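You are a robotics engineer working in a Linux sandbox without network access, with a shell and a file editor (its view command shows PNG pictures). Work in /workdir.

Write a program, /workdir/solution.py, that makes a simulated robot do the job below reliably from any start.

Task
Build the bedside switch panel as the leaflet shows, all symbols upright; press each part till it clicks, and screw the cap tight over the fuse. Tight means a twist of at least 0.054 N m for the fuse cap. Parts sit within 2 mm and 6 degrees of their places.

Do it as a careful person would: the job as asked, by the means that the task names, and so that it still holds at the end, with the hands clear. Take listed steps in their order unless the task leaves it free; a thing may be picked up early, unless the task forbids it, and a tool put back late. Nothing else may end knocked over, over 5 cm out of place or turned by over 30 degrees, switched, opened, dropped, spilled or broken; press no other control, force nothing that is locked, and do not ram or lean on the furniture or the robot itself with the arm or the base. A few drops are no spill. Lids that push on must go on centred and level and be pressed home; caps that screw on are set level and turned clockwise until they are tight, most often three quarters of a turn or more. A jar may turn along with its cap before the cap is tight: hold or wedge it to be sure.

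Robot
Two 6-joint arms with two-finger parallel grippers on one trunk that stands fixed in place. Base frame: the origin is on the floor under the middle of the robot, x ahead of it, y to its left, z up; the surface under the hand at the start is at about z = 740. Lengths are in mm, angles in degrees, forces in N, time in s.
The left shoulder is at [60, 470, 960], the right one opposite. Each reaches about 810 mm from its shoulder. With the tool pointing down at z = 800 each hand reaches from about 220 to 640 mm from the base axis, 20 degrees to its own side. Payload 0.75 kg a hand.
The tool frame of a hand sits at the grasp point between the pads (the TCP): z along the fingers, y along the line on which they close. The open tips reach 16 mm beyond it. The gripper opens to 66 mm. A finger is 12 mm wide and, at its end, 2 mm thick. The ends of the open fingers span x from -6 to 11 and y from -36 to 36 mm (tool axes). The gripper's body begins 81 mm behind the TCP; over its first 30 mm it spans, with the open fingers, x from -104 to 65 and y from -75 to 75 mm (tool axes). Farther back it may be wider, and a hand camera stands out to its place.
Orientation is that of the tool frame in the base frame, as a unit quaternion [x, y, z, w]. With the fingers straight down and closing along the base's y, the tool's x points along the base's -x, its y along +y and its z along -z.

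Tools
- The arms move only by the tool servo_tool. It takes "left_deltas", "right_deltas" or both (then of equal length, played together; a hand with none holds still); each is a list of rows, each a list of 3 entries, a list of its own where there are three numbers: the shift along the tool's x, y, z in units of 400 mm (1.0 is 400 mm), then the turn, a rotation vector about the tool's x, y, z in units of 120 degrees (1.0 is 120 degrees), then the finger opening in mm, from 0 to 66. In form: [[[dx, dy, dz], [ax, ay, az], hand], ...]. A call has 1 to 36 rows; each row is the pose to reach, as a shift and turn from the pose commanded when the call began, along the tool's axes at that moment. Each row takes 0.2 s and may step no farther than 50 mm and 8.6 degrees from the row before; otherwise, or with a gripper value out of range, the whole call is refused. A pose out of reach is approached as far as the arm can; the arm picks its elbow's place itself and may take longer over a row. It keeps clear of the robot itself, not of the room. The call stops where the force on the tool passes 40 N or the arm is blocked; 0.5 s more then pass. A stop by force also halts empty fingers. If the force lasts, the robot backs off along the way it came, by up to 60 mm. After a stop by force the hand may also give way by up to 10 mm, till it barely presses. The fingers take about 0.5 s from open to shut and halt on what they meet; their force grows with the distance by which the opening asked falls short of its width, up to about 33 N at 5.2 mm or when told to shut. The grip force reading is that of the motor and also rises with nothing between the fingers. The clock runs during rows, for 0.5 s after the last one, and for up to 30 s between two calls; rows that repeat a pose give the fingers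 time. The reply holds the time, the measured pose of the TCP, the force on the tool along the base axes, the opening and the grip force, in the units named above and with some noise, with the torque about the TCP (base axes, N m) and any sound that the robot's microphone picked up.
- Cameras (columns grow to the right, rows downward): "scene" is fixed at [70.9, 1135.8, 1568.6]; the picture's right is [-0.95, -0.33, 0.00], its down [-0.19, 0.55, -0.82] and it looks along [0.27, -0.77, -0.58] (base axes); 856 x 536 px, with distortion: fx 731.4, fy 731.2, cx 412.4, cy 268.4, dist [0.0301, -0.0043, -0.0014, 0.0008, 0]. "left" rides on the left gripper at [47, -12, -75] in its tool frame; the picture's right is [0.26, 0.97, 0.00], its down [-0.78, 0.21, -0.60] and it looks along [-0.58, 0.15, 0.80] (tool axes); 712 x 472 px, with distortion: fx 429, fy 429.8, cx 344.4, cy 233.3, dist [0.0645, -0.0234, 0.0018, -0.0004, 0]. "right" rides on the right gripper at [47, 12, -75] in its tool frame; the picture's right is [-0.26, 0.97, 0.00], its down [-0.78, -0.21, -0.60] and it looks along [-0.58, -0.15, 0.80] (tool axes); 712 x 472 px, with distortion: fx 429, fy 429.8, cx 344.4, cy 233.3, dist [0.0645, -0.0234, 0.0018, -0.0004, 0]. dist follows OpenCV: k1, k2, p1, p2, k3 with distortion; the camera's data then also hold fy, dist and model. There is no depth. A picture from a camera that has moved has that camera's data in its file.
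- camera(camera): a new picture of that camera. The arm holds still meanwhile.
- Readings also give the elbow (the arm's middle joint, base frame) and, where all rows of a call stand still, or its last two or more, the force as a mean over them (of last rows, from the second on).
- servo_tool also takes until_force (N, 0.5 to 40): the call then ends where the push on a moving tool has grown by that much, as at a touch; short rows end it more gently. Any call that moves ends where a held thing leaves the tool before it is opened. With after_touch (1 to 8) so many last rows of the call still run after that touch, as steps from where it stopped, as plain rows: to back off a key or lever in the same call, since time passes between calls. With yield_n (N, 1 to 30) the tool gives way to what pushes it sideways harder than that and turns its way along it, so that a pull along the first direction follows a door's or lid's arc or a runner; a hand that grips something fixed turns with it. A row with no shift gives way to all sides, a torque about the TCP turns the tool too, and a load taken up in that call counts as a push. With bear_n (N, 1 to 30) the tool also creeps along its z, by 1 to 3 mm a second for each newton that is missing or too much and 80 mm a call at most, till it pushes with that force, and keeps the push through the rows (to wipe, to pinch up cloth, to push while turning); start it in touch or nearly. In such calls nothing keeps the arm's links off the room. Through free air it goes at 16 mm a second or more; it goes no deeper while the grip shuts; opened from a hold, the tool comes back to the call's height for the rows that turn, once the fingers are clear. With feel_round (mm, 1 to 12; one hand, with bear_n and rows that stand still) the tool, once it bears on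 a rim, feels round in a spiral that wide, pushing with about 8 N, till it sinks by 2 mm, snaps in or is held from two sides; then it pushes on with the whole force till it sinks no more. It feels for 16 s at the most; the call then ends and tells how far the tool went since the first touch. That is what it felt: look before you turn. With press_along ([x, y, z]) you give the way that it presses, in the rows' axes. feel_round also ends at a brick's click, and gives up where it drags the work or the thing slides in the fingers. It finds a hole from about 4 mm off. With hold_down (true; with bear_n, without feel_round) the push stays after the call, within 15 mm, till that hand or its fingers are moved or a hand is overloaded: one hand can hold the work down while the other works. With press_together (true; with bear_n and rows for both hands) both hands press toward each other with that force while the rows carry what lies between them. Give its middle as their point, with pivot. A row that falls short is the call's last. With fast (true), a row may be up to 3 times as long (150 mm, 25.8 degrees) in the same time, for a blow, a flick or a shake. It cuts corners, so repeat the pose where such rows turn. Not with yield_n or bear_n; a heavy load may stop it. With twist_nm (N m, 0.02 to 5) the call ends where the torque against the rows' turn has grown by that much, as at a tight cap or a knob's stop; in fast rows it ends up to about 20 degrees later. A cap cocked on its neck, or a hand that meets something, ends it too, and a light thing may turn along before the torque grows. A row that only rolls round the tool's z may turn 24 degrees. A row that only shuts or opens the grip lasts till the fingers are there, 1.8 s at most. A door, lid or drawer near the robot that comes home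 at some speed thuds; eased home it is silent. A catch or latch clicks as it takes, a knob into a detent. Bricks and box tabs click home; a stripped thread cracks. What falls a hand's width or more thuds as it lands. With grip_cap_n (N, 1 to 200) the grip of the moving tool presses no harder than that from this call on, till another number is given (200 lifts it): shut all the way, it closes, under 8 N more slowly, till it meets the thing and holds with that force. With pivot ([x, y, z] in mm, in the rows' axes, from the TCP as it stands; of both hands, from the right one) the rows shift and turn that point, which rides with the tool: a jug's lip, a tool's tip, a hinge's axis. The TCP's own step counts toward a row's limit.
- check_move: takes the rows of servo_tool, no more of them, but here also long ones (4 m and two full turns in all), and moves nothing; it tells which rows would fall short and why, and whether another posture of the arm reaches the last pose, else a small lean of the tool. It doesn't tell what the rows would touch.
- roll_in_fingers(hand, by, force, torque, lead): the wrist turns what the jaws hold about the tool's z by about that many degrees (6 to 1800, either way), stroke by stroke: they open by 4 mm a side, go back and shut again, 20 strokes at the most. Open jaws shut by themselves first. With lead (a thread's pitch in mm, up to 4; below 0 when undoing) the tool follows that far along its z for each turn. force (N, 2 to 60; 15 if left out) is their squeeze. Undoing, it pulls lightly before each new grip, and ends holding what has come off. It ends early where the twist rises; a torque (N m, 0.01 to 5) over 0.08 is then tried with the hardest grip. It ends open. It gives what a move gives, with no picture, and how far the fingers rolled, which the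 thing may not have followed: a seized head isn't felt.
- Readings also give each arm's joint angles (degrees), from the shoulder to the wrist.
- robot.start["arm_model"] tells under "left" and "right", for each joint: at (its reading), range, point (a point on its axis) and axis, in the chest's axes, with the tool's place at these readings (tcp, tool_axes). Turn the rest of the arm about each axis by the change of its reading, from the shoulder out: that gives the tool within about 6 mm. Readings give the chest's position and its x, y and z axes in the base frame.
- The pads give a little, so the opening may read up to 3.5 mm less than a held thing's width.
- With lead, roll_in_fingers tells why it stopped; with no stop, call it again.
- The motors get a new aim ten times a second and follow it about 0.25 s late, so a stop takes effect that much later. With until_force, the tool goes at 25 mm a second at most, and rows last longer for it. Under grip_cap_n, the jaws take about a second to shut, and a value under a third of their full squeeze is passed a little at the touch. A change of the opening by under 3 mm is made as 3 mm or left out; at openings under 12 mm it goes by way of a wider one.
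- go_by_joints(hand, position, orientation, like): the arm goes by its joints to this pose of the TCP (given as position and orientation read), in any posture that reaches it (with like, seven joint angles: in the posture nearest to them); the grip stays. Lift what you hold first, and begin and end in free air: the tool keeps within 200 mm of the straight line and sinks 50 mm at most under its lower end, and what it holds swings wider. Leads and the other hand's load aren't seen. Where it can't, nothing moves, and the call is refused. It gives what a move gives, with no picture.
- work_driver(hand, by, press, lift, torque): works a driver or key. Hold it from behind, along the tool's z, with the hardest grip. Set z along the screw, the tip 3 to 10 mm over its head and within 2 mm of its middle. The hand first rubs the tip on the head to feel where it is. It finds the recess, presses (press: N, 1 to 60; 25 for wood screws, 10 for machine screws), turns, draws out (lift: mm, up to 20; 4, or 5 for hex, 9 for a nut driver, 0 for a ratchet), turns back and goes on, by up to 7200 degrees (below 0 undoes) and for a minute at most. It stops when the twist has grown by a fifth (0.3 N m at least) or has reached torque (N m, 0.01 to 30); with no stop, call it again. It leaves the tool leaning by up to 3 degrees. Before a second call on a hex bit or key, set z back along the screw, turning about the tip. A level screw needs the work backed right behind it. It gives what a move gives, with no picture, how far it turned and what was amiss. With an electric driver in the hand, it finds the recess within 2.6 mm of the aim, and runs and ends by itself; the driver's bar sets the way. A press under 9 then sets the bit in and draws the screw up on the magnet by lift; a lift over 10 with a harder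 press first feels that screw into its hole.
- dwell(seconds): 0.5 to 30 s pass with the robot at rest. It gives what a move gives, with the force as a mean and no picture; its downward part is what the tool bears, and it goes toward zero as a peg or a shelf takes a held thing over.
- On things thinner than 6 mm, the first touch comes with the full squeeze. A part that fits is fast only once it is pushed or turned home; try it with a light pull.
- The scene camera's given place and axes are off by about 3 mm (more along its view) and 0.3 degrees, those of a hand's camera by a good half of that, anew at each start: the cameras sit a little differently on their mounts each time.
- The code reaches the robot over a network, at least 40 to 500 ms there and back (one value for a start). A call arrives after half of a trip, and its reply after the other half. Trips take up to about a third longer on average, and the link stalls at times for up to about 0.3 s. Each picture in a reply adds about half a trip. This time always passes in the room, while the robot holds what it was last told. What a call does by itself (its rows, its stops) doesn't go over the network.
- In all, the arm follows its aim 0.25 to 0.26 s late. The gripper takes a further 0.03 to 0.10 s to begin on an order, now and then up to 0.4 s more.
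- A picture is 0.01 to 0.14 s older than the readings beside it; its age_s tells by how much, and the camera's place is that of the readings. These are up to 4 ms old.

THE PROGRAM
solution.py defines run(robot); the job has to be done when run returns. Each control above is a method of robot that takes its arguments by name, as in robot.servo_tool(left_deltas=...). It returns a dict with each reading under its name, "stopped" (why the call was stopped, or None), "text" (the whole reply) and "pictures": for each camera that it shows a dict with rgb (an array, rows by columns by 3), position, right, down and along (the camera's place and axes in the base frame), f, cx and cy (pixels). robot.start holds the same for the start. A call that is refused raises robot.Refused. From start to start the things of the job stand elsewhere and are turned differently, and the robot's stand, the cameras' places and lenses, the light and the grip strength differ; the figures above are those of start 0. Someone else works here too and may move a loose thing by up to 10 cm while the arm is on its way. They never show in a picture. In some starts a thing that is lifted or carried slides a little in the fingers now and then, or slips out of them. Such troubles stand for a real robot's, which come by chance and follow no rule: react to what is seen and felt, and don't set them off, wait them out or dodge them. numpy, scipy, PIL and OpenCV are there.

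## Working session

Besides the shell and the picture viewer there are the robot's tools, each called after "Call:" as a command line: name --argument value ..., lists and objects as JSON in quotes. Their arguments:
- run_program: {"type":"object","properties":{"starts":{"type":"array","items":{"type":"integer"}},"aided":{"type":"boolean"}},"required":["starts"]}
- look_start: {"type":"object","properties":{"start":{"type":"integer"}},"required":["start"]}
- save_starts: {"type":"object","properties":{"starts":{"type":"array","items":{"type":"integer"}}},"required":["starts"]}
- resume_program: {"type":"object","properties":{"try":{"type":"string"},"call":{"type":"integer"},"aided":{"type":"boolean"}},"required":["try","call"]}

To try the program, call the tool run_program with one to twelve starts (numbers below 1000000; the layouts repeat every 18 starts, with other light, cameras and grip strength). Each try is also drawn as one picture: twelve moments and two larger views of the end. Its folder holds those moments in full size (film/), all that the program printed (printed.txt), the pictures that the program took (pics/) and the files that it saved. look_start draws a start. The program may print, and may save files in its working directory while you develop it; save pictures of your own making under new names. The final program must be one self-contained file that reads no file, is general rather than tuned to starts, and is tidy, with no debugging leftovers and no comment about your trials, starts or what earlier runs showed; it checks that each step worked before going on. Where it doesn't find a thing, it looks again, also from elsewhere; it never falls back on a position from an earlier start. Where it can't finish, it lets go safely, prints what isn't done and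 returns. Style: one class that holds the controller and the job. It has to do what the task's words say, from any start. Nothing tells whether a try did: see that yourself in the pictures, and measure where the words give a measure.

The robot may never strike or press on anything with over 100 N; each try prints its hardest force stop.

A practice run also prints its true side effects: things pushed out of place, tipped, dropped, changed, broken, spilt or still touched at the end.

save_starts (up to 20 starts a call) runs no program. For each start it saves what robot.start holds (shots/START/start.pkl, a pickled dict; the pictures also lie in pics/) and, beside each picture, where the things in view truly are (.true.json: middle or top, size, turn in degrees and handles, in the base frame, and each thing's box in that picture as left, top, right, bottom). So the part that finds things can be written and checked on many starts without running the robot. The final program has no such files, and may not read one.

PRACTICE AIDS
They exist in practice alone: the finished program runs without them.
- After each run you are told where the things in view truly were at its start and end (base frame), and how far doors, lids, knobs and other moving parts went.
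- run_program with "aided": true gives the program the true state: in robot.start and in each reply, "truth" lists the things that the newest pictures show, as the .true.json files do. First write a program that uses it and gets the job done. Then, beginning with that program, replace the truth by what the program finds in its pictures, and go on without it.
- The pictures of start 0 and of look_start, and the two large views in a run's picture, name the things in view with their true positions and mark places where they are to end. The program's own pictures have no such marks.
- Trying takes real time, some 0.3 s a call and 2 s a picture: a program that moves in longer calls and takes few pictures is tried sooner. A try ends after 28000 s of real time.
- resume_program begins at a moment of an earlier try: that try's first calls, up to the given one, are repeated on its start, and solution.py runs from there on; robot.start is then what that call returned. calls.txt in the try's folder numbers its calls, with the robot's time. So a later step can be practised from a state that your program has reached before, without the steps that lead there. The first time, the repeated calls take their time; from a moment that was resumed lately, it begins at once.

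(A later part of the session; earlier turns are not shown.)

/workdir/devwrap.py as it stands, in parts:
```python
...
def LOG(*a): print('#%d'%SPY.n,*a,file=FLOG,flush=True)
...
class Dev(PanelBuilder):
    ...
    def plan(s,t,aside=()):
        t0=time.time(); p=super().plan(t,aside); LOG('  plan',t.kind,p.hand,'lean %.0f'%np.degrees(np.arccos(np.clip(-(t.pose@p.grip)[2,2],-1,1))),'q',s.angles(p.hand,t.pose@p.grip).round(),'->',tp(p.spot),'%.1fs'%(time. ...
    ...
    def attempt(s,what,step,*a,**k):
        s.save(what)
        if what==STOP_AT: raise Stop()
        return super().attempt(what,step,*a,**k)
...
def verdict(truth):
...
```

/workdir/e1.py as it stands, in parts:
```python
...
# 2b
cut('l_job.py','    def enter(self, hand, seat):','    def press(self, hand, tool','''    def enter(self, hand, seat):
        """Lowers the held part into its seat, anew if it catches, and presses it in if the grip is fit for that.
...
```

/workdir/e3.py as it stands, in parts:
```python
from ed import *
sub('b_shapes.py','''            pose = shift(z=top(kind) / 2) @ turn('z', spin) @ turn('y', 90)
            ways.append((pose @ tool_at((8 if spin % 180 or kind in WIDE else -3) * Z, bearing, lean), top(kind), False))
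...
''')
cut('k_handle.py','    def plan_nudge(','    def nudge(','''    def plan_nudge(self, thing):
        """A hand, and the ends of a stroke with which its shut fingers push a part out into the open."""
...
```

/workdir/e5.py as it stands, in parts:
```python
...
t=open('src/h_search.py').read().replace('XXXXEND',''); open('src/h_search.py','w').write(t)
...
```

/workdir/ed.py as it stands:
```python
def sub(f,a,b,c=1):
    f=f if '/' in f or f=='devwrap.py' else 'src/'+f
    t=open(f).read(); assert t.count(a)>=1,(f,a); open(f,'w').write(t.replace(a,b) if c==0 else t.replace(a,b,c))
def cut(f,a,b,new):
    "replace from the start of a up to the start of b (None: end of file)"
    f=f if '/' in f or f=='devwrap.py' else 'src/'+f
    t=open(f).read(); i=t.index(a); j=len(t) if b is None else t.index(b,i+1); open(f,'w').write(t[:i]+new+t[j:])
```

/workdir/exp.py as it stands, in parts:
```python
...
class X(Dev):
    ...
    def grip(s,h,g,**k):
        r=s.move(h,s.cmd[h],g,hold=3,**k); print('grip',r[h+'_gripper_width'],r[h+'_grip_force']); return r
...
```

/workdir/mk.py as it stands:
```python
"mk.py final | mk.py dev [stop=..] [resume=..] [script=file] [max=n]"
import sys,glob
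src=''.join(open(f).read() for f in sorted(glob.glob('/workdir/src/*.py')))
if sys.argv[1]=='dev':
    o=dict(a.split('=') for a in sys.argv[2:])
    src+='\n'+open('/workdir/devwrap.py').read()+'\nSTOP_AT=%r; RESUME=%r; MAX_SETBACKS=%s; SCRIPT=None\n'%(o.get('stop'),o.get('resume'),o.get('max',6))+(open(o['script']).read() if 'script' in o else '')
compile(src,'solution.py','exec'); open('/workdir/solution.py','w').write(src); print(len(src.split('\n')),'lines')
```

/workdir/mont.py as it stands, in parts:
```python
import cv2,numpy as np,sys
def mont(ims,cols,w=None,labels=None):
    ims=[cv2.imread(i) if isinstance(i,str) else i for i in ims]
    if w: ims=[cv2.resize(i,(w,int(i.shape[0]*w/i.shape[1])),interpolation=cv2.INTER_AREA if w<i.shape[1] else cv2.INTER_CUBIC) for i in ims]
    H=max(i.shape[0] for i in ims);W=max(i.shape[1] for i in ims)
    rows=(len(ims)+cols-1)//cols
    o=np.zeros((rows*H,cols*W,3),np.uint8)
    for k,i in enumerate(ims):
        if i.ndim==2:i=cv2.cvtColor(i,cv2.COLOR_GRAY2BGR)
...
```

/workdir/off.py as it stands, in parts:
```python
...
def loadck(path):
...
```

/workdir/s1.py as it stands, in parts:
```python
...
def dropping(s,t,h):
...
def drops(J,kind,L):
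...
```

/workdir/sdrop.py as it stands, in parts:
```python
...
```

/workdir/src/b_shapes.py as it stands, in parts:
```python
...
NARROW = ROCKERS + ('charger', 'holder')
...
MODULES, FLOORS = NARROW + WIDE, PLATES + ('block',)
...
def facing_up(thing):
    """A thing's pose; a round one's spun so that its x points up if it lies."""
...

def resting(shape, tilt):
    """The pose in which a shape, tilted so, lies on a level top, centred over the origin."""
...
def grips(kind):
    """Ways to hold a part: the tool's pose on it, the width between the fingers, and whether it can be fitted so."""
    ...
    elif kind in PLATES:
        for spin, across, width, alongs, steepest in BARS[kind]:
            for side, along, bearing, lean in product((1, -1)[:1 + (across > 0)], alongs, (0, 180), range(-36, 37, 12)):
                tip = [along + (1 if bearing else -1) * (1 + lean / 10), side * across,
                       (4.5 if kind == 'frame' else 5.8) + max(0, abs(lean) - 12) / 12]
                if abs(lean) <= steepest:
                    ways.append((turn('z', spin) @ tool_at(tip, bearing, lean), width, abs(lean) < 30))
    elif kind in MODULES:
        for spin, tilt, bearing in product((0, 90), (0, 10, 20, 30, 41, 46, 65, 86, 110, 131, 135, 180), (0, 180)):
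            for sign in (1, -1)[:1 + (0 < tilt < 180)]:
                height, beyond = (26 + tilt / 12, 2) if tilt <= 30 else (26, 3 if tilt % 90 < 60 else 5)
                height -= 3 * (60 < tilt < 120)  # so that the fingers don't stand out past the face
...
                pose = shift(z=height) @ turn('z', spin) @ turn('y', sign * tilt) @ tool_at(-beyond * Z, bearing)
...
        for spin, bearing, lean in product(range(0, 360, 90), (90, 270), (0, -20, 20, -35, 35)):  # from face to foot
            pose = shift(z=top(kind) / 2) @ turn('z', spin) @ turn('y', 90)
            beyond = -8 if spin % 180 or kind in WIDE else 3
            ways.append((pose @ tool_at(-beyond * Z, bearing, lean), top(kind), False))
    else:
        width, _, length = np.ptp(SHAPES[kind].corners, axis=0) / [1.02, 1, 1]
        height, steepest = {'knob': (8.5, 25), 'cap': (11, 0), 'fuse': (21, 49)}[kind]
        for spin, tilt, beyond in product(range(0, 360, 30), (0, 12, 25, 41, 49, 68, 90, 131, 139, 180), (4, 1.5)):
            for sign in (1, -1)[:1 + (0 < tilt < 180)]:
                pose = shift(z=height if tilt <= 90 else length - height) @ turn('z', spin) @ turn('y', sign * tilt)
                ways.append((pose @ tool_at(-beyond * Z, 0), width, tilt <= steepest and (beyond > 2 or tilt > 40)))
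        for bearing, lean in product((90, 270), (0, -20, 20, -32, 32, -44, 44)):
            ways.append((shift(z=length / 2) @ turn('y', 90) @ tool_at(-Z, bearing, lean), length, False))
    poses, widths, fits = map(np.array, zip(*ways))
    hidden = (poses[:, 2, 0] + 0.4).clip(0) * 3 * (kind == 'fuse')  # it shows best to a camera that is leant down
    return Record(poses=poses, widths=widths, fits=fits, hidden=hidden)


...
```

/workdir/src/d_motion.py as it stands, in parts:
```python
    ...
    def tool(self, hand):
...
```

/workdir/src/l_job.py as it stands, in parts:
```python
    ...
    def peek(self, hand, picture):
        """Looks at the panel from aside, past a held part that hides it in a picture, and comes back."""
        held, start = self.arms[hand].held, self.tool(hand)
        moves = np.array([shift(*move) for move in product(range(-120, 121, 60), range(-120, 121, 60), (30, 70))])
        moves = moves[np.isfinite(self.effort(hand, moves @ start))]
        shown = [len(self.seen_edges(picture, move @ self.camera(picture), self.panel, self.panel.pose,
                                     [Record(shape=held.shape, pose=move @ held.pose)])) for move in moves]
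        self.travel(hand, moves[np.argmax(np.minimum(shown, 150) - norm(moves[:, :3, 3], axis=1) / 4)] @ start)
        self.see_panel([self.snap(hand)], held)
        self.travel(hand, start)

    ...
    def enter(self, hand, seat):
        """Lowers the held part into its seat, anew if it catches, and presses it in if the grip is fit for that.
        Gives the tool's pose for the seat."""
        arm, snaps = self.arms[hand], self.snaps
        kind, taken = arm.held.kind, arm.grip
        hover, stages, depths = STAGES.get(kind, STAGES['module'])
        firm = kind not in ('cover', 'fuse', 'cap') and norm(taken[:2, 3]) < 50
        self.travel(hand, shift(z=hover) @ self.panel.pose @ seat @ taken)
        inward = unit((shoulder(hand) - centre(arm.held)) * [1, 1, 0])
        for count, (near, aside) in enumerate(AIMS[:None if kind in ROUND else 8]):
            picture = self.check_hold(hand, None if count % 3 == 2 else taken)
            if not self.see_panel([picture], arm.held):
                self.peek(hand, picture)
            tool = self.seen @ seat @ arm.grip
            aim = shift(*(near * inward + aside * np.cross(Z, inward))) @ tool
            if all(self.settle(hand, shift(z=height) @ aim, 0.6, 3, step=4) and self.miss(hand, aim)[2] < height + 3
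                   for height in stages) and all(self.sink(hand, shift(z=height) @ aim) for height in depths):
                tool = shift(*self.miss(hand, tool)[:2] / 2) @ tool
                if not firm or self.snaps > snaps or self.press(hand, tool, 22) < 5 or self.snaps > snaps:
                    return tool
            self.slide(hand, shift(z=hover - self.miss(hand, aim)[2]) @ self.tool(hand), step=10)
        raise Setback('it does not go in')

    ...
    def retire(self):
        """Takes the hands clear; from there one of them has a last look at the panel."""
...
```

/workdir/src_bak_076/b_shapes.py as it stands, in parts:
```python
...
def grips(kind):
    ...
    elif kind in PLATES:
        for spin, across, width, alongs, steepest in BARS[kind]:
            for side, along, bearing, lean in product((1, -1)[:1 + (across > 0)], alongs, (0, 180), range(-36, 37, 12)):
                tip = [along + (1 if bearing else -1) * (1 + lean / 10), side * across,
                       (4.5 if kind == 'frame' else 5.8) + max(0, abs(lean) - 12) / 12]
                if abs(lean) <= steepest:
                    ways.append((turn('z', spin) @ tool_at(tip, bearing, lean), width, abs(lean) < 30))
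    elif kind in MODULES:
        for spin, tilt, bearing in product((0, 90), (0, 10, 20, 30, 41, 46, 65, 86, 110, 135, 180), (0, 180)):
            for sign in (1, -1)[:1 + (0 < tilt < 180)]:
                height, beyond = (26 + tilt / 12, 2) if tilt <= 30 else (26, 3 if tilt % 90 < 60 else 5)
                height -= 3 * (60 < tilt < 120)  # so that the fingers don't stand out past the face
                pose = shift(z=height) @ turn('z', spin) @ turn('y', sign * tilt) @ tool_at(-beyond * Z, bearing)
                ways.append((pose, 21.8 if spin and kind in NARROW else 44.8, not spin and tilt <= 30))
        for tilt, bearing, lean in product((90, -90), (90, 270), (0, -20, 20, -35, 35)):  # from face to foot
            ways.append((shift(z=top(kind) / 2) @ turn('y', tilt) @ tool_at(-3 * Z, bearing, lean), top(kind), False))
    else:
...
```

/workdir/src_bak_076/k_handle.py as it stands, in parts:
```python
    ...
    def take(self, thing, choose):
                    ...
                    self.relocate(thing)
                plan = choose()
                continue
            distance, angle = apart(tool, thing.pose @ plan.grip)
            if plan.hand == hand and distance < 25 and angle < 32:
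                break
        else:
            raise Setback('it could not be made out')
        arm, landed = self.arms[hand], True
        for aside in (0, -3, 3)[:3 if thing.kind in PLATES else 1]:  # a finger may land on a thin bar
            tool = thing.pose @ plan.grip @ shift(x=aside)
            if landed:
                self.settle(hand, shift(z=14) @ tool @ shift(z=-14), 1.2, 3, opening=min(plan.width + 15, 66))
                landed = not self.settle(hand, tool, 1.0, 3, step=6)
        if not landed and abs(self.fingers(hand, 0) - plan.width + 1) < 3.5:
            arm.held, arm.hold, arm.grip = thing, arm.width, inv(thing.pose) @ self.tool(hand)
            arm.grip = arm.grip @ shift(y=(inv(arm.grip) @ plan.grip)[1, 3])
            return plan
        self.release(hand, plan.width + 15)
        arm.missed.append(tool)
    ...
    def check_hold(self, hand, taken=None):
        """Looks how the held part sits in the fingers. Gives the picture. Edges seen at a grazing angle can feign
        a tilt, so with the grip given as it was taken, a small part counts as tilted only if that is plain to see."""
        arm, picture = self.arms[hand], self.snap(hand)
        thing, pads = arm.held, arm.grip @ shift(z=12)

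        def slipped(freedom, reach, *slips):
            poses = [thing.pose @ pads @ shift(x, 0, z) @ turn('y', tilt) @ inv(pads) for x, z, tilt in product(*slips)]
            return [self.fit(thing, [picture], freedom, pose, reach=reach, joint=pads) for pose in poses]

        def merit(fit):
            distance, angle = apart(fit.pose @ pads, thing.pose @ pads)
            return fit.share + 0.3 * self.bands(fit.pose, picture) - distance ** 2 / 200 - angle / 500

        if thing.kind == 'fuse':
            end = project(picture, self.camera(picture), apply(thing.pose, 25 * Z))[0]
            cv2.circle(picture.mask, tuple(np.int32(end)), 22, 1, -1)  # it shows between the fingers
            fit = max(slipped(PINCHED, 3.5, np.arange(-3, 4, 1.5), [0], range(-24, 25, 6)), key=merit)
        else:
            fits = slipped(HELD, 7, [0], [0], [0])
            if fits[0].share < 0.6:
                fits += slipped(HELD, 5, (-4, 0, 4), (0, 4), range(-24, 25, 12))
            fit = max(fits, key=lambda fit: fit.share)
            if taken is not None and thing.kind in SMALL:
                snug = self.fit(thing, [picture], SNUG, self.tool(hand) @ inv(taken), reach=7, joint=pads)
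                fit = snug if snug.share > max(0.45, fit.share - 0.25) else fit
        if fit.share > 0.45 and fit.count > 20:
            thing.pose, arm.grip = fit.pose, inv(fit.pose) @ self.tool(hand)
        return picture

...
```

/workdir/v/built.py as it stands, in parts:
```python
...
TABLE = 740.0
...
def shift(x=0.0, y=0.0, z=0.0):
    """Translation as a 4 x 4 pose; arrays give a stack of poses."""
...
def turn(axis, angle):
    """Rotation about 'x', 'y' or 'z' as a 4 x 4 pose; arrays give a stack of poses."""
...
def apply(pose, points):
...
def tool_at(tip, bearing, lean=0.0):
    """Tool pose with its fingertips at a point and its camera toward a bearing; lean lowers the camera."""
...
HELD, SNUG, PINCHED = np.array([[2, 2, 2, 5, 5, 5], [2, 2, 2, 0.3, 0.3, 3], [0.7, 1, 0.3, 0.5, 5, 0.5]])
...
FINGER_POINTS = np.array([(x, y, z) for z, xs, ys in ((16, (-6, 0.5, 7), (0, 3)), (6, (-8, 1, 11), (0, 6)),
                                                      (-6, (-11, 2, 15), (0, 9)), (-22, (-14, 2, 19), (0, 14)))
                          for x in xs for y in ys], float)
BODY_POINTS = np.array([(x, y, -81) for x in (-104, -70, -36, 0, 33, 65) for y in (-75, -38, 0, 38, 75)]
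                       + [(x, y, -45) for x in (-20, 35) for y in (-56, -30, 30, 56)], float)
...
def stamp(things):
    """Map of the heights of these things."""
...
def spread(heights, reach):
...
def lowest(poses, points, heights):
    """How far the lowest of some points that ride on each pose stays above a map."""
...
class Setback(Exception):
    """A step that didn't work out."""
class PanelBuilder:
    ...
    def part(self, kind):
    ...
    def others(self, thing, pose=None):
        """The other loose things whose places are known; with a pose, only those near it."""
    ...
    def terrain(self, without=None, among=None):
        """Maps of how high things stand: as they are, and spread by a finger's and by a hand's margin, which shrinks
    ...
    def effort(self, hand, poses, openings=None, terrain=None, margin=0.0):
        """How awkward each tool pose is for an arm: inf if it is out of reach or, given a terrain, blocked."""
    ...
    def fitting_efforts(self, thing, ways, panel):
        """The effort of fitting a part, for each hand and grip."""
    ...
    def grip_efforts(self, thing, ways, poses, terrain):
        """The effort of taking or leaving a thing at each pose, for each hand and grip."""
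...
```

Call:
resume_program --try "078_start54" --call 444 --aided true

```text
start 54: the program ran to its end; ended at 1944 s after 798 calls; force stops 0; side effects: none; picture: runs/079_start54/film.png
truly, at the start (base frame, mm): switch panel base middle [566.0, 102.0, 766.0], turned -100.0 degrees; fuse middle [440.0, -208.0, 756.0], turned -90.0 degrees; grid frame middle [620.0, 347.0, 745.0], turned 82.0 degrees; light switch middle [448.0, 296.0, 751.0], turned 116.0 degrees; light switch middle [478.0, -90.0, 751.0], turned -23.0 degrees; lamp switch middle [363.0, 426.0, 751.0], turned -50.0 degrees; cooling switch middle [443.0, 369.0, 751.0], turned -157.0 degrees; fan regulator middle [380.0, -105.0, 761.0], turned -169.0 degrees; socket module middle [401.0, 129.0, 755.0], turned -27.0 degrees; charger module middle [412.0, -306.0, 751.0], turned 31.0 degrees; privacy switch middle [437.0, 456.0, 751.0], turned 90.0 degrees; housekeeping switch middle [373.0, 18.0, 751.0], turned 93.0 degrees; fuse holder middle [320.0, 174.0, 751.0], turned -169.0 degrees; fuse cap middle [300.0, -131.0, 749.0], turned -77.0 degrees; cover plate middle [613.0, -189.0, 745.0], turned 89.0 degrees; regulator knob middle [487.0, -314.0, 747.0], turned 172.0 degrees
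truly, at the end (base frame, mm): 
socket there is no way to take it
socket no grip leads to its seat
socket no grip leads to its seat
socket no grip leads to its seat
socket no grip leads to its seat
socket no grip leads to its seat
stopped
```

```bash
cd /workdir; grep -v "slide\|aim\|hold\|====" runs/079*/log.txt | cut -c1-200 | head -90
```

```text
#444   nudge socket left [362.5 184.0 43.2] y120.0 t180.0 [397.9 219.3 43.2] y120.0 t180.0
#460   find socket True [411.3 250.9 20.9] y124.6 t86.0
#460   observe socket True 0.66/251 [411.3 250.9 20.9] y124.6 t86.0  moved 0.1 0.7 | true socket d=[-4.0 0.3 -0.0] y35 t83 z737.0
#460   plan socket left lean 0 q [34.0 34.0 99.0 -2.0 46.0 -19.0] -> [430.0 219.6 20.9] y-90.0 t86.0 2.6s
#462   find socket True [411.6 251.1 20.9] y123.8 t86.0
#462   observe socket True 0.57/133 [411.6 251.1 20.9] y123.8 t86.0  moved 0.4 0.8 | true socket d=[-3.8 0.3 -0.0] y35 t83 z737.0
#473   plan socket left lean 45 q [12.0 35.0 113.0 69.0 47.0 -133.0] -> [445.0 250.0 0.0] y0.0 t0.0 2.7s
#475   observe socket True 0.73/112 [431.2 217.1 20.9] y-89.8 t86.0 known moved 2.1 0.2 | true socket d=[-2.8 -0.5 -0.0] y-180 t83 z737.0
#485   plan socket left lean 0 q [30.0 34.0 97.0 -2.0 49.0 33.0] -> None 0.0s
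#487   observe socket True 0.97/118 [447.1 247.7 -0.0] y0.1 t0.0 known moved 2.4 0.1 | true socket d=[-2.9 -0.3 -0.6] y0 t0 z740.0
#498 #### DROPPED socket ((-45, -35), 82) [{'name': 'socket module', 'centre': [346.0, 110.0, 804.0], 'size': [45.0, 45.0, 31.0], 'yaw': -96.0, 'tilt': 29, 'foot_top_z': [779.0, 829.0]}]
#504   aloft socket True 0.25/361 off [0.0 -6.6 14.0 -29.0 -0.2 0.2] | true socket d=[-4.1 -0.3 0.1] y-96 t29 z779.0
#504   plan socket left lean 9 q [49.0 35.0 83.0 5.0 67.0 43.0] -> [445.0 250.0 0.0] y160.0 t0.0 2.4s
#506   observe socket True 0.70/121 [334.5 110.0 50.6] y-95.8 t29.0 known moved 0.4 0.1 | true socket d=[-4.1 -0.7 0.1] y-96 t29 z779.0
#516   plan socket left lean 0 q [30.0 34.0 97.0 -2.0 48.0 13.0] -> None 0.0s
#518   observe socket True 0.97/118 [445.6 249.9 -0.0] y160.1 t0.0 known moved 0.6 0.1 | true socket d=[-3.4 -1.1 -0.6] y160 t0 z740.0
#527 #### DROPPED socket ((20, 0), 90) [{'name': 'socket module', 'centre': [335.0, 53.0, 820.0], 'size': [45.0, 45.0, 31.0], 'yaw': -116.0, 'tilt': 83, 'foot_top_z': [795.0, 844.0]}]
#539   aloft socket True 0.34/791 off [63.8 10.9 41.1 82.5 -14.8 -16.4] | true socket d=[-3.4 -1.1 -0.6] y-116 t83 z795.0
#539   plan socket left lean 42 q [70.0 25.0 115.0 -80.0 27.0 114.0] -> [445.0 265.0 0.0] y0.0 t0.0 2.7s
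#541   observe socket True 0.68/114 [346.5 44.8 77.7] y-25.8 t83.4 known moved 1.2 0.3 | true socket d=[-2.2 -1.5 -0.6] y-116 t83 z795.0
#552   plan socket left lean 0 q [29.0 33.0 99.0 -2.0 47.0 31.0] -> None 0.0s
#554   observe socket True 0.97/118 [445.7 263.6 -0.0] y-0.2 t0.0 known moved 1.3 0.2 | true socket d=[-3.3 -0.4 -0.6] y0 t0 z740.0
#561 #### DROPPED socket ((-70, 40), 95) [{'name': 'socket module', 'centre': [438.0, 191.0, 756.0], 'size': [45.0, 45.0, 31.0], 'yaw': 77.0, 'tilt': 180, 'foot_top_z': [740.0, 771.0]}]
#573   aloft socket False 0.52/147 off  
#583   find socket True [434.8 189.8 30.8] y-103.4 t180.0
#583   observe socket True 0.85/339 [434.8 189.8 30.8] y-103.4 t180.0  moved 0.3 179.5 | true socket d=[-3.2 -1.2 -0.6] y77 t180 z740.0
#583 !! SETBACK <run_path>.Setback: there is no way to take it
#589   observe socket True 0.78/480 [434.8 189.8 30.8] y-103.2 t180.0  moved 0.0 0.1 | true socket d=[-3.2 -1.2 -0.6] y77 t180 z740.0
#589   hindrance of socket None
#589   nudge socket left [470.3 163.6 35.5] y60.0 t165.0 [445.3 206.9 35.5] y60.0 t165.0
#605   find socket True [420.5 198.4 30.8] y-7.8 t180.0
#605   observe socket True 0.57/270 [420.5 198.4 30.8] y-7.8 t180.0  moved 0.3 0.3 | true socket d=[-2.5 -0.6 -0.6] y82 t180 z740.0
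#605   plan socket left lean 0 q [38.0 38.0 95.0 -2.0 47.0 -57.0] -> [460.0 250.0 30.8] y80.0 t180.0 2.6s
#607   find socket True [420.2 198.3 30.8] y-7.4 t180.0
#607   observe socket True 0.56/142 [420.2 198.3 30.8] y-7.4 t180.0  moved 0.3 0.4 | true socket d=[-2.8 -0.7 -0.6] y82 t180 z740.0
#618   plan socket left lean 0 q [30.0 39.0 93.0 -2.0 48.0 -68.0] -> [460.0 265.0 30.8] y160.0 t180.0 2.5s
#620   find socket True [457.1 249.8 30.8] y-99.9 t180.0
#620   observe socket True 0.61/143 [457.1 249.8 30.8] y-99.9 t180.0  moved 4.3 179.9 | true socket d=[-2.9 -0.2 -0.6] y171 t180 z740.0
#620   plan socket left lean 0 q [30.0 38.0 94.0 -2.0 47.0 -67.0] -> [460.0 265.0 30.8] y0.0 t180.0 2.6s
#630   plan socket left lean 0 q [28.0 38.0 95.0 -2.0 46.0 31.0] -> [460.0 265.0 30.8] y60.0 t180.0 2.6s
#632   observe socket True 0.78/145 [459.5 265.1 30.8] y0.1 t180.0  moved 0.8 0.1 
#643   plan socket left lean 0 q [28.0 37.0 95.0 -2.0 46.0 91.0] -> [460.0 265.0 30.8] y0.0 t180.0 2.6s
#645   observe socket True 0.77/144 [458.4 263.9 30.8] y60.8 t180.0  moved 1.1 0.8 | true socket d=[-2.6 -1.1 -0.6] y-29 t180 z740.0
#654   plan socket left lean 0 q [28.0 38.0 95.0 -2.0 47.0 30.0] -> [460.0 265.0 30.8] y60.0 t180.0 2.7s
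#656   observe socket True 0.75/144 [460.3 265.5 30.8] y-1.5 t180.0  moved 1.0 1.5 | true socket d=[-3.7 -1.5 -0.6] y-92 t180 z740.0
#669   plan socket left lean 0 q [28.0 38.0 95.0 -2.0 47.0 90.0] -> [460.0 265.0 30.8] y0.0 t180.0 2.4s
#671   observe socket True 0.65/144 [461.7 264.5 30.8] y59.8 t180.0  moved 0.1 0.2 
#684   plan socket left lean 0 q [28.0 38.0 95.0 -2.0 46.0 31.0] -> [460.0 265.0 30.8] y60.0 t180.0 2.4s
#686   observe socket True 0.73/144 [459.6 266.1 30.8] y0.2 t180.0  moved 0.9 0.2 | true socket d=[-3.4 -0.9 -0.6] y-90 t180 z740.0
#695   plan socket left lean 0 q [28.0 38.0 95.0 -2.0 46.0 91.0] -> [460.0 265.0 30.8] y0.0 t180.0 2.6s
#697   observe socket True 0.68/144 [459.7 265.3 30.8] y60.1 t180.0  moved 0.5 0.1 | true socket d=[-2.3 -1.7 -0.6] y-30 t180 z740.0
#707   plan socket left lean 0 q [28.0 38.0 95.0 -2.0 47.0 31.0] -> [460.0 265.0 30.8] y60.0 t180.0 2.6s
#709   observe socket True 0.71/144 [460.3 265.5 30.8] y-0.0 t180.0  moved 1.4 0.0 
#718   plan socket left lean 0 q [28.0 37.0 95.0 -2.0 46.0 91.0] -> [460.0 265.0 30.8] y0.0 t180.0 2.7s
#720   observe socket True 0.79/144 [459.2 265.6 30.8] y60.0 t180.0  moved 0.9 0.0 | true socket d=[-2.8 -1.4 -0.6] y-30 t180 z740.0
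#731 !! SETBACK <run_path>.Setback: no grip leads to its seat
#731   plan socket left lean 0 q [28.0 38.0 95.0 -2.0 46.0 30.0] -> [460.0 250.0 30.8] y60.0 t180.0 2.6s
#733   observe socket True 0.78/144 [459.8 266.1 30.8] y0.1 t180.0  moved 1.0 0.1 | true socket d=[-3.2 -0.9 -0.6] y-90 t180 z740.0
#743   plan socket left lean 0 q [30.0 39.0 93.0 -2.0 48.0 92.0] -> [460.0 250.0 30.8] y0.0 t180.0 2.7s
#745   observe socket True 0.78/144 [459.7 249.4 30.8] y60.8 t180.0  moved 0.7 0.8 | true socket d=[-2.3 -0.6 -0.6] y-29 t180 z740.0
#755   plan socket left lean 0 q [30.0 39.0 93.0 -2.0 48.0 32.0] -> [460.0 250.0 30.8] y60.0 t180.0 2.6s
#757   find socket True [458.0 251.2 30.8] y0.8 t180.0
#757   observe socket True 0.58/144 [458.0 251.2 30.8] y0.8 t180.0  moved 3.0 0.8 | true socket d=[-2.0 0.2 -0.6] y-90 t180 z740.0
#766   plan socket left lean 0 q [30.0 39.0 93.0 -2.0 48.0 92.0] -> [460.0 250.0 30.8] y0.0 t180.0 3.0s
#768   observe socket True 0.63/144 [459.4 248.8 30.8] y59.7 t180.0  moved 1.7 0.3 | true socket d=[-3.6 -0.2 -0.6] y-30 t180 z740.0
#777   plan socket left lean 0 q [29.0 39.0 93.0 -2.0 48.0 32.0] -> [460.0 250.0 30.8] y60.0 t180.0 2.8s
#779   observe socket True 0.73/146 [460.5 250.1 30.8] y-1.8 t180.0  moved 0.4 1.8 | true socket d=[-3.5 -1.9 -0.6] y-92 t180 z740.0
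#788   plan socket left lean 0 q [30.0 38.0 94.0 -2.0 47.0 92.0] -> [460.0 250.0 30.8] y0.0 t180.0 2.6s
#790   observe socket True 0.75/144 [458.8 249.8 30.8] y60.1 t180.0  moved 0.4 0.1 
#800   plan socket left lean 0 q [30.0 39.0 93.0 -2.0 48.0 32.0] -> [460.0 250.0 30.8] y60.0 t180.0 2.4s
#802   observe socket True 0.78/144 [460.6 250.0 30.8] y0.0 t180.0  moved 0.6 0.0 
#811   plan socket left lean 0 q [29.0 38.0 94.0 -2.0 47.0 92.0] -> [460.0 250.0 30.8] y0.0 t180.0 2.6s
#813   observe socket True 0.74/144 [459.5 251.2 30.8] y59.9 t180.0  moved 0.3 0.1 | true socket d=[-2.5 -0.8 -0.6] y-30 t180 z740.0
#824   plan socket left lean 0 q [29.0 39.0 93.0 -2.0 48.0 32.0] -> [460.0 250.0 30.8] y60.0 t180.0 2.5s
#826   observe socket True 0.80/144 [461.2 250.9 30.8] y-0.1 t180.0  moved 0.8 0.1 | true socket d=[-2.8 -1.1 -0.6] y-90 t180 z740.0
#836   plan socket left lean 0 q [30.0 39.0 93.0 -2.0 47.0 92.0] -> [460.0 250.0 30.8] y0.0 t180.0 1.8s
#838   observe socket True 0.76/144 [460.1 249.6 30.8] y60.5 t180.0  moved 0.3 0.5 
#849 !! SETBACK <run_path>.Setback: no grip leads to its seat
#849   plan socket left lean 0 q [29.0 38.0 93.0 -2.0 47.0 -58.0] -> [460.0 265.0 30.8] y60.0 t180.0 2.4s
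#851   observe socket True 0.62/142 [459.8 250.7 30.8] y-0.3 t180.0  moved 0.4 0.3 | true socket d=[-3.2 -1.3 -0.6] y-90 t180 z740.0
#860   plan socket left lean 0 q [28.0 37.0 96.0 -2.0 46.0 1.0] -> [460.0 265.0 30.8] y80.0 t180.0 2.7s
#862   observe socket True 0.66/143 [460.0 265.0 30.8] y58.3 t180.0  moved 0.9 1.7 
#873   plan socket left lean 0 q [28.0 37.0 95.0 -2.0 46.0 20.0] -> [460.0 265.0 30.8] y60.0 t180.0 2.7s
#875   find socket True [461.4 265.6 30.8] y-10.1 t180.0
#875   observe socket True 0.87/144 [461.4 265.6 30.8] y-10.1 t180.0  moved 1.5 90.1 
#875   plan socket left lean 0 q [28.0 38.0 95.0 -2.0 47.0 -70.0] -> [460.0 265.0 30.8] y60.0 t180.0 2.5s
#877   observe socket True 0.87/143 [461.2 265.7 30.8] y-10.1 t180.0  moved 0.2 0.0 
#890   plan socket left lean 0 q [28.0 38.0 95.0 -2.0 47.0 1.0] -> [460.0 265.0 30.8] y80.0 t180.0 2.1s
#892   observe socket True 0.82/143 [461.3 264.2 30.8] y59.7 t180.0  moved 0.3 0.3 | true socket d=[-2.7 -0.8 -0.6] y60 t180 z740.0
#902   plan socket left lean 0 q [28.0 38.0 95.0 -2.0 46.0 21.0] -> [460.0 265.0 30.8] y60.0 t180.0 2.7s
```

```bash
cd /workdir && python3 - <<'E'
from ed import *
sub('b_shapes.py','''(0, 10, 20, 30, 41, 46, 65, 86, 110, 135, 180), (0, 180)):''','''(0, 10, 20, 30, 41, 46, 65, 86, 110, 131, 135, 180), (0, 180)):''')
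sub('b_shapes.py','''                pose = shift(z=height) @ turn('z', spin) @ turn('y', sign * tilt) @ tool_at(-beyond * Z, bearing)
                ways.append((pose, 21.8 if spin and kind in NARROW else 44.8, not spin and tilt <= 30))
''','''                width = 21.8 if spin and kind in NARROW else 44.8
                if tilt > 120:  # by its body, since it may lie on its face
                    height, width = 11, width - (2.5 if spin else 4.8)
                pose = shift(z=height) @ turn('z', spin) @ turn('y', sign * tilt) @ tool_at(-beyond * Z, bearing)
                ways.append((pose, width, not spin and tilt <= 30))
''')
E
cat > an48.py <<'E'
from off import *
import sys,re
rng=np.random.default_rng(int(sys.argv[1]))
runs=['078_start49','078_start52','078_start53','076_start42','076_start47','076_start46']
for kind in sys.argv[2:]:
    R=[np.eye(4),turn('y',86),turn('y',-86),turn('x',86),turn('x',-86),turn('x',180)] if kind in MODULES else [np.eye(4),turn('y',-90),turn('x',180)]
    for tilt in R:
        out=[]
        for rep in range(2):
            run=rng.choice(runs)
            n=re.findall(r'#(\d+) ==== insert '+kind,open(f'runs/{run}/log.txt').read())[0]
            J=loadck(f'{run}/ck_{n}.pkl'); t=J.part(kind); t.fallen=True; J.setbacks=1
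            for a in J.arms.values(): a.held=None
            rest=resting(t.shape,tilt)
            while True:
                t.pose=shift(rng.uniform(290,560),rng.uniform(-300,350),TABLE)@turn('z',rng.uniform(0,360))@rest
                S=spread(stamp([t]),25)>0
                if not (stamp(J.others(t))[S]>0).any() and J.mat[S].all(): break
            seq=''
            try:
                for k in range(7):
                    p=J.plan(t)
                    if p.spot is None: seq+='!'; break
                    t.pose=p.spot; u=t.pose[2,:3]; seq+='xyz'[abs(u).argmax()] if u[2]>-.7 else 'F'
            except Setback: seq+='#'
            out.append(seq)
        print(kind,tilt[2,:3].round(),out,flush=True)
E
python3 an48.py 1 socket cooling holder fuse > v/a.txt & python3 an48.py 2 regulator cap knob > v/b.txt; wait; cat v/a.txt v/b.txt
```

```text
socket [0. 0. 1.] ['!', '!']
socket [-1.  0.  0.] ['xz!', 'xz!']
socket [1. 0. 0.] ['z!', 'xz!']
socket [0. 1. 0.] ['z!', 'yz!']
socket [ 0. -1.  0.] ['z!', 'yz!']
socket [ 0.  0. -1.] ['Fxz!', 'Fxz!']
cooling [0. 0. 1.] ['!', '!']
cooling [-1.  0.  0.] ['xz!', 'xz!']
cooling [1. 0. 0.] ['xz!', 'xz!']
cooling [0. 1. 0.] ['yz!', 'yz!']
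cooling [ 0. -1.  0.] ['yz!', 'yz!']
cooling [ 0.  0. -1.] ['Fxz!', 'xz!']
holder [0. 0. 1.] ['!', '!']
holder [-1.  0.  0.] ['xz!', 'xz!']
holder [1. 0. 0.] ['z!', 'xz!']
holder [0. 1. 0.] ['z!', 'yz!']
holder [ 0. -1.  0.] ['z!', 'z!']
holder [ 0.  0. -1.] ['#', 'xz!']
fuse [0. 0. 1.] ['!', '!']
fuse [1. 0. 0.] ['#', '#']
fuse [ 0.  0. -1.] ['FFFFFFF', 'FFFFFFF']
regulator [0. 0. 1.] ['!', '!']
regulator [-1.  0.  0.] ['xz!', 'xz!']
regulator [1. 0. 0.] ['xz!', 'xz!']
regulator [0. 1. 0.] ['z!', 'yz!']
regulator [ 0. -1.  0.] ['z!', 'yz!']
regulator [ 0.  0. -1.] ['xz!', 'xz!']
cap [0. 0. 1.] ['!', 'zz!']
cap [1. 0. 0.] ['z!', 'xz!']
cap [ 0.  0. -1.] ['FFFFFFF', 'xz!']
knob [0. 0. 1.] ['!', '!']
knob [1. 0. 0.] ['z!', 'xz!']
knob [ 0.  0. -1.] ['xz!', 'Fxz!']
```

```bash
cd /workdir && cat > an49.py <<'E'
from off import *
import sys,re
rng=np.random.default_rng(0)
for kind,tilt in (('fuse',turn('y',-90)),('cap',turn('x',180)),('holder',turn('x',180))):
  for run in ['078_start49','078_start52','076_start42','076_start47']:
    n=re.findall(r'#(\d+) ==== insert '+kind,open(f'runs/{run}/log.txt').read())[0]
    J=loadck(f'{run}/ck_{n}.pkl'); t=J.part(kind); t.fallen=True; J.setbacks=1
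    for a in J.arms.values(): a.held=None
    rest=resting(t.shape,tilt); w=grips(kind); T=J.terrain(t)
    poses=shift(400,-260,TABLE)@turn('z',np.arange(0,360,30))@rest
    e=J.grip_efforts(t,w,poses,J.terrain(among=[]))
    tl=np.degrees(np.arccos(np.clip(-w.poses[:,2,2],-1,1))).round()
    print(kind,run,'free tilts',{int(a):int(np.isfinite(e[:,:,tl==a]).sum()) for a in np.unique(tl)})
    h=J.fitting_efforts(t,w,J.panel.pose); print('   fits',{int(a):h[:,tl==a].min(1).round(1).tolist() for a in np.unique(tl) if np.isfinite(h[:,tl==a]).any()})
E
python3 an49.py
```

```text
fuse 078_start49 free tilts {0: 0, 12: 0, 25: 0, 41: 0, 49: 0, 68: 0, 90: 44, 131: 0, 139: 0, 180: 0}
   fits {0: [1.8, 1.4], 12: [0.8, 0.7], 25: [0.4, 0.3], 41: [0.8, 0.8], 49: [1.1, 1.1]}
fuse 078_start52 free tilts {0: 0, 12: 0, 25: 0, 41: 0, 49: 0, 68: 0, 90: 44, 131: 0, 139: 0, 180: 0}
   fits {0: [1.6, 1.3], 12: [0.8, 0.7], 25: [0.4, 0.3], 41: [0.8, 0.8], 49: [1.1, 1.1]}
fuse 076_start42 free tilts {0: 0, 12: 0, 25: 0, 41: 0, 49: 0, 68: 0, 90: 44, 131: 0, 139: 0, 180: 0}
   fits {0: [inf, 1.3], 12: [1.2, 0.7], 25: [0.5, 0.3], 41: [0.9, 0.7], 49: [1.2, 1.0]}
fuse 076_start47 free tilts {0: 0, 12: 0, 25: 0, 41: 0, 49: 0, 68: 0, 90: 44, 131: 0, 139: 0, 180: 0}
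   fits {0: [1.2, inf], 12: [0.7, 1.3], 25: [0.3, 0.5], 41: [0.8, 1.0], 49: [1.0, 1.3]}
cap 078_start49 free tilts {0: 0, 12: 0, 25: 0, 41: 0, 49: 0, 68: 0, 90: 0, 131: 204, 139: 432, 180: 264}
   fits {0: [0.6, 0.2]}
cap 078_start52 free tilts {0: 0, 12: 0, 25: 0, 41: 0, 49: 0, 68: 0, 90: 0, 131: 216, 139: 504, 180: 264}
   fits {0: [0.4, 0.1]}
cap 076_start42 free tilts {0: 0, 12: 0, 25: 0, 41: 0, 49: 0, 68: 0, 90: 0, 131: 216, 139: 504, 180: 264}
   fits {0: [inf, 0.1]}
cap 076_start47 free tilts {0: 0, 12: 0, 25: 0, 41: 0, 49: 0, 68: 0, 90: 0, 131: 240, 139: 504, 180: 264}
   fits {0: [0.0, inf]}
holder 078_start49 free tilts {0: 0, 10: 0, 20: 0, 30: 0, 41: 0, 46: 0, 65: 0, 86: 0, 90: 0, 110: 0, 131: 72, 135: 72, 180: 44}
   fits {0: [0.7, 0.2], 10: [0.4, 0.2], 20: [0.3, 0.4], 30: [0.6, 1.0]}
holder 078_start52 free tilts {0: 0, 10: 0, 20: 0, 30: 0, 41: 0, 46: 0, 65: 0, 86: 0, 90: 0, 110: 0, 131: 84, 135: 84, 180: 44}
   fits {0: [0.5, 0.2], 10: [0.3, 0.2], 20: [0.3, 0.4], 30: [0.7, 1.1]}
holder 076_start42 free tilts {0: 0, 10: 0, 20: 0, 30: 0, 41: 0, 46: 0, 65: 0, 86: 0, 90: 0, 110: 0, 131: 80, 135: 84, 180: 44}
   fits {0: [inf, 0.1], 10: [0.8, 0.1], 20: [0.5, 0.3], 30: [0.7, 0.7]}
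holder 076_start47 free tilts {0: 0, 10: 0, 20: 0, 30: 0, 41: 0, 46: 0, 65: 0, 86: 0, 90: 0, 110: 0, 131: 84, 135: 84, 180: 44}
   fits {0: [0.1, inf], 10: [0.1, 1.6], 20: [0.3, 0.9], 30: [0.5, 1.2]}
```

```bash
cd /workdir && python3 - <<'E'
from ed import *
sub('b_shapes.py','''            ways.append((shift(z=length / 2) @ turn('y', 90) @ tool_at(-Z, bearing, lean), length, False))
''','''            ways.append((shift(z=length / 2) @ turn('y', 90) @ tool_at(-Z, bearing, lean), length, False))
        for tilt, flip in product((41, 45), (0, 180)) if kind == 'fuse' else ():  # lying, with the fingers' corners
            pose = shift(z=12.5) @ turn('x', flip) @ shift(-1.3, 0, 10) @ turn('y', tilt) @ tool_at(0 * Z, 180)
            ways.append((pose @ shift(x=-7), width, not flip))
''')
E
cat > an50.py <<'E'
from off import *
J=loadck('078_start53/ck_679.pkl'); t=J.part('fuse'); J.setbacks=1
for a in J.arms.values(): a.held=None
w=grips('fuse'); t.pose=shift(400,-260,TABLE)@resting(t.shape,turn('y',-90)); print(t.pose, facing_up(t))
for g in w.poses[-4:]:
    T=t.pose@g; print(T[:3,0],T[:3,2],apply(T,FINGER_POINTS[:6:2])-[400,-260,TABLE],lowest(T,BODY_POINTS,stamp([])), apply(g,FINGER_POINTS[:6:2]))
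E
python3 an50.py
```

```text
[[   0.     0.    -1.   412.5]
 [   0.     1.     0.  -260. ]
 [   1.     0.     0.   742.6]
 [   0.     0.     0.     1. ]] [[   0.     0.    -1.   412.5]
 [   0.     1.     0.  -260. ]
 [   1.     0.     0.   742.6]
 [   0.     0.     0.     1. ]]
[-0.66  0.   -0.75] [ 0.75  0.   -0.66] [[ -1.47   0.    11.11]
 [ -5.74   0.     6.21]
 [-10.     0.     1.3 ]] 20.188732522183273 [[ 8.51 -0.   13.97]
 [ 3.61 -0.   18.24]
 [-1.3   0.   22.5 ]]
[ 0.66 -0.   -0.75] [-0.75 -0.   -0.66] [[ 1.47  0.   11.11]
 [ 5.74  0.    6.21]
 [10.    0.    1.3 ]] 20.188732522183273 [[ 8.51  0.   11.03]
 [ 3.61  0.    6.76]
 [-1.3  -0.    2.5 ]]
[-0.71  0.   -0.71] [ 0.71  0.   -0.71] [[ -0.81   0.    10.49]
 [ -5.4    0.     5.9 ]
 [-10.     0.     1.3 ]] 24.63552377915596 [[ 7.89 -0.   13.31]
 [ 3.3  -0.   17.9 ]
 [-1.3   0.   22.5 ]]
[ 0.71 -0.   -0.71] [-0.71 -0.   -0.71] [[ 0.81  0.   10.49]
 [ 5.4   0.    5.9 ]
 [10.    0.    1.3 ]] 24.63552377915596 [[ 7.89  0.   11.69]
 [ 3.3   0.    7.1 ]
 [-1.3  -0.    2.5 ]]
```

```bash
cd /workdir && python3 - <<'E'
from ed import *
sub('b_shapes.py','''        for tilt, flip in product((41, 45), (0, 180)) if kind == 'fuse' else ():  # lying, with the fingers' corners
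            pose = shift(z=12.5) @ turn('x', flip) @ shift(-1.3, 0, 10) @ turn('y', tilt) @ tool_at(0 * Z, 180)
            ways.append((pose @ shift(x=-7), width, not flip))
''','''        for tilt in (41, 45) if kind == 'fuse' else ():  # where it lies, by the corners of the fingers
            ways.append((shift(-1.3, 0, 22.5) @ turn('y', tilt) @ tool_at(0 * Z, 180) @ shift(x=-7), width, True))
''')
sub('k_handle.py','''        arm, landed = self.arms[hand], True
''','''        arm, landed = self.arms[hand], True
        deeper = 1.8 * (thing.kind == 'fuse' and thing.fallen)  # the fingers have to touch the table
''')
sub('k_handle.py','''            tool = thing.pose @ plan.grip @ shift(x=aside)
''','''            tool = shift(z=-deeper) @ thing.pose @ plan.grip @ shift(x=aside)
''')
E
python3 an48.py 1 fuse fuse; cp sdrop.py s1.py; cat >> s1.py <<'E'
def SCRIPT(J):
    t=J.part('fuse'); h=[h for h,a in J.arms.items() if a.held][0]; t.pose=J.tool(h)@inv(J.arms[h].grip)
    J.drop=((56,-35),95); dropping(J,t,h)
    J.nset=0
    LOG('####',J.attempt('fuse',J.install,t,tries=5)); LOG(verdict(SPY.truth))
E
python3 mk.py dev resume=078_start53/ck_679.pkl script=s1.py max=14
```

```text
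fuse [0. 0. 1.] ['!', '!']
fuse [1. 0. 0.] ['!', 'x!']
fuse [ 0.  0. -1.] ['FFFFFFF', 'FFFFFFF']
fuse [0. 0. 1.] ['!', '!']
fuse [1. 0. 0.] ['!', 'x!']
fuse [ 0.  0. -1.] ['FFFFFFF', 'FFFFFFF']
2305 lines
```

Call:
resume_program --try "078_start53" --call 679 --aided true

```text
start 53: the program ran to its end; ended at 1337 s after 125 calls; force stops 1, the hardest at 41 N; side effects: none; picture: runs/080_start53/film.png
truly, at the start (base frame, mm): switch panel base middle [519.0, 149.0, 766.0], turned -95.0 degrees; fuse middle [380.0, -177.0, 756.0], turned -99.0 degrees; grid frame middle [601.0, 420.0, 745.0], turned -98.0 degrees; light switch middle [284.0, 357.0, 751.0], turned -59.0 degrees; light switch middle [371.0, 127.0, 751.0], turned -2.0 degrees; lamp switch middle [337.0, 192.0, 751.0], turned 163.0 degrees; cooling switch middle [295.0, 107.0, 751.0], turned -9.0 degrees; fan regulator middle [343.0, 24.0, 761.0], turned -126.0 degrees; socket module middle [437.0, 311.0, 755.0], turned 94.0 degrees; charger module middle [314.0, -271.0, 751.0], turned 119.0 degrees; privacy switch middle [331.0, 268.0, 751.0], turned 177.0 degrees; housekeeping switch middle [459.0, 443.0, 751.0], turned 56.0 degrees; fuse holder middle [367.0, 369.0, 751.0], turned 18.0 degrees; fuse cap middle [454.0, -125.0, 749.0], turned -177.0 degrees; cover plate middle [579.0, -92.0, 745.0], turned -95.0 degrees; regulator knob middle [334.0, -155.0, 757.0], turned 106.0 degrees
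truly, at the end (base frame, mm): switch panel base middle [343.0, 78.0, 766.0], turned -95.0 degrees; fuse middle [302.0, 25.0, 811.0], turned 107.0 degrees; grid frame middle [343.0, 78.0, 793.0], turned -95.0 degrees; light switch middle [381.0, 108.0, 795.0], turned -95.0 degrees; light switch middle [383.0, 131.0, 795.0], turned -96.0 degrees; lamp switch middle [378.0, 86.0, 795.0], turned -96.0 degrees; cooling switch middle [376.0, 64.0, 795.0], turned -95.0 degrees; fan regulator middle [373.0, 30.0, 798.0], turned -96.0 degrees; socket module middle [312.0, 126.0, 793.0], turned -95.0 degrees; charger module middle [309.0, 93.0, 793.0], turned -95.0 degrees; privacy switch middle [307.0, 70.0, 795.0], turned -95.0 degrees; housekeeping switch middle [305.0, 48.0, 795.0], turned -95.0 degrees; fuse holder middle [302.0, 25.0, 795.0], turned -95.0 degrees; fuse cap middle [454.0, -125.0, 749.0], turned -177.0 degrees; cover plate middle [343.0, 78.0, 799.0], turned -95.0 degrees; regulator knob middle [332.0, -149.0, 757.0], turned 112.0 degrees
fuse attempt to get argmax of an empty sequence
```

```bash
cd /workdir; grep -v "slide\|aim\|====" runs/080*/log.txt | cut -c1-180 | head -50
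```

```text
#683 #### DROPPED fuse ((56, -35), 95) [{'name': 'fuse', 'centre': [341.0, 10.0, 807.0], 'size': [5.0, 5.0, 25.0], 'yaw': -35.0, 'tilt': 90, 'foot_top_z': [804.0, 810.0]}]
#696   aloft fuse True 0.66/49 off [1.8 46.4 9.5 112.8 -63.2 119.2] | true fuse d=[5.0 2.5 0.1] y-35 t90 z804.0
#696   plan fuse left lean 5 q [60.0 49.0 59.0 -1.0 76.0 113.0] -> [412.8 222.7 2.6] y-100.0 t90.0 7.5s
#698   observe fuse True 0.76/76 [352.5 23.1 68.1] y55.3 t94.6  moved 1.2 2.6 | true fuse d=[4.4 2.8 0.1] y-35 t90 z804.0
#707   hold fuse w 3.6 0.52/26 [0.0 0.0 0.0 -0.0 -0.0 0.0] | true fuse d=[3.8 6.0 -5.0] y23 t93 z767.0
#711   plan fuse left lean 49 q [10.0 41.0 108.0 70.0 57.0 -144.0] -> None 5.8s
#713   find fuse True [407.3 221.2 2.6] y-101.2 t90.0
#713   observe fuse True 0.67/74 [407.3 221.2 2.6] y-101.2 t90.0  moved 5.6 1.2 | true fuse d=[3.7 4.4 -0.4] y-12 t90 z739.0
#713   plan fuse left lean 49 q [10.0 41.0 109.0 69.0 58.0 -144.0] -> None 7.2s
#721   hold fuse w 3.8 0.66/69 [6.0 -1.8 1.6 0.1 -23.9 -0.0] | true fuse d=[1.6 2.5 3.5] y114 t178 z823.0
#728     wiggle 4 miss [0.1 0.1 0.8] F [-1.7 1.9 0.8]
#730     wiggle 5 miss [0.7 0.4 1.0] F [-1.5 1.2 1.0]
#733   hold fuse w 3.8 0.69/69 [-1.6 0.2 0.1 0.1 2.5 0.0] | true fuse d=[1.2 -1.0 1.6] y119 t146 z823.0
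#739     wiggle 4 miss [0.6 -1.7 1.9] F [-0.7 -0.5 0.6]
#741     wiggle 5 miss [-1.4 0.6 2.2] F [3.7 -6.7 -1.0]
#744   hold fuse w 3.8 0.71/65 [-4.6 0.5 0.9 0.0 22.1 0.0] | true fuse d=[3.4 2.0 0.1] y120 t148 z820.0
#749     wiggle 4 miss [-0.6 3.3 -1.7] F [0.3 -0.6 -3.2]
#753     wiggle 4 miss [1.1 2.0 0.7] F [0.3 -0.3 -0.7]
#755     wiggle 5 miss [0.8 0.9 0.3] F [2.3 -2.0 0.7]
#758   hold fuse w 3.8 0.60/72 [-4.2 0.5 0.7 -0.1 19.6 -0.1] | true fuse d=[3.9 2.2 -1.8] y116 t159 z824.0
#761   hold fuse w 3.8 0.62/37 [-0.8 -0.1 -0.0 -0.0 1.1 -0.1] | true fuse d=[3.2 2.0 -1.6] y116 t178 z823.0
#764   hold fuse w 3.8 0.58/35 [-3.2 0.8 0.5 -0.1 11.2 -0.1] | true fuse d=[5.4 3.1 -2.0] y116 t179 z828.0
#764 !! SETBACK ValueError: attempt to get argmax of an empty sequence
#764 ^
  File "solution.py", line 2009, in insert
    tool = self.enter(hand, self.choose_seat(hand))
  File "solution.py", line 1832, in enter
    self.peek(hand, picture)
    ~~~~~~~~~^^^^^^^^^^^^^^^
  File "solution.py", line 1792, in peek
    self.travel(hand, moves[np.argmax(np.minimum(shown, 150) - norm(moves[:, :3, 3], axis=1) / 4)] @ start)
                            ~~~~~~~~~^^^^^^^^^^^^^^^^^^^^^^^^^^^^^^^^^^^^^^^^^^^^^^^^^^^^^^^^^^^^
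    return _wrapfunc(a, 'argmax', axis=axis, out=out, **kwds)
    return bound(*args, **kwds)
ValueError: attempt to get argmax of an empty sequence

#767   hold fuse w 3.8 0.54/46 [2.2 -0.5 0.1 0.1 -17.3 0.1] | true fuse d=[5.6 5.2 -2.2] y-61 t101 z757.0
#772   plan fuse left lean 49 q [14.0 46.0 96.0 43.0 77.0 -151.0] -> None 9.0s
#774   observe fuse True 0.67/73 [344.6 241.1 2.6] y-138.5 t90.0  moved 0.9 1.5 | true fuse d=[4.0 3.4 -0.4] y-51 t90 z739.0
#781   hold fuse w 4.0 0.66/71 [1.5 -0.4 0.1 0.0 -7.2 -0.0] | true fuse d=[3.6 2.8 1.4] y99 t177 z820.0
#786     wiggle 4 miss [-0.6 0.0 0.8] F [-0.2 -0.2 0.2]
#788     wiggle 5 miss [-1.4 0.8 0.8] F [1.2 -0.4 0.2]
#791   hold fuse w 4.0 0.67/72 [-4.1 -0.4 0.6 0.1 18.6 0.1] | true fuse d=[4.0 3.5 -1.9] y101 t162 z823.0
#804   check fuse | true fuse d=[5.3 3.2 0.1] y107 t180 z798.0
#804 #### True
#804 ['fuse [-1.2 -0.0 -0.1] -158', 'cap [150.8 -150.0 -68.8] -82', 'knob [-41.9 -179.1 -59.1] -153']
#804 cpu 46 rss 271
```

```bash
cd /workdir && python3 - <<'E'
from ed import *
sub('k_handle.py','''            fit = max(slipped(PINCHED, 3.5, np.arange(-3, 4, 1.5), [0], range(-24, 25, 6)), key=merit)
''','''            tilts = [0] if taken is arm.grip and taken[2, 0] > 0.3 else range(-24, 25, 6)  # end on, little shows
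            fit = max(slipped(PINCHED, 3.5, np.arange(-3, 4, 1.5), [0], tilts), key=merit)
''')
sub('l_job.py','''            picture = self.check_hold(hand, None if count % 3 == 2 else taken)
''','''            picture = self.check_hold(hand, None if count % 3 == 2 else taken)
            if arm.grip[2, 2] > -0.55:
                raise Setback('it has turned too far in the fingers')
''')
sub('l_job.py','''        moves = moves[np.isfinite(self.effort(hand, moves @ start))]
''','''        moves = np.vstack([moves[np.isfinite(self.effort(hand, moves @ start))], shift(z=20)[None]])
''')
E
cp sdrop.py s1.py; cat >> s1.py <<'E'
def SCRIPT(J):
    t=J.part('fuse'); h=[h for h,a in J.arms.items() if a.held][0]; t.pose=J.tool(h)@inv(J.arms[h].grip)
    J.drop=((90,-70),95); dropping(J,t,h)
    drops(J,'fuse',[((20,0),90)])
    drops(J,'cap',[((56,-35),95),((0,0),90)])
    drops(J,'knob',[((45,35),95),((-20,-20),90)])
    J.retire()
E
python3 mk.py dev resume=078_start53/ck_679.pkl script=s1.py max=14
```

```text
2310 lines
```

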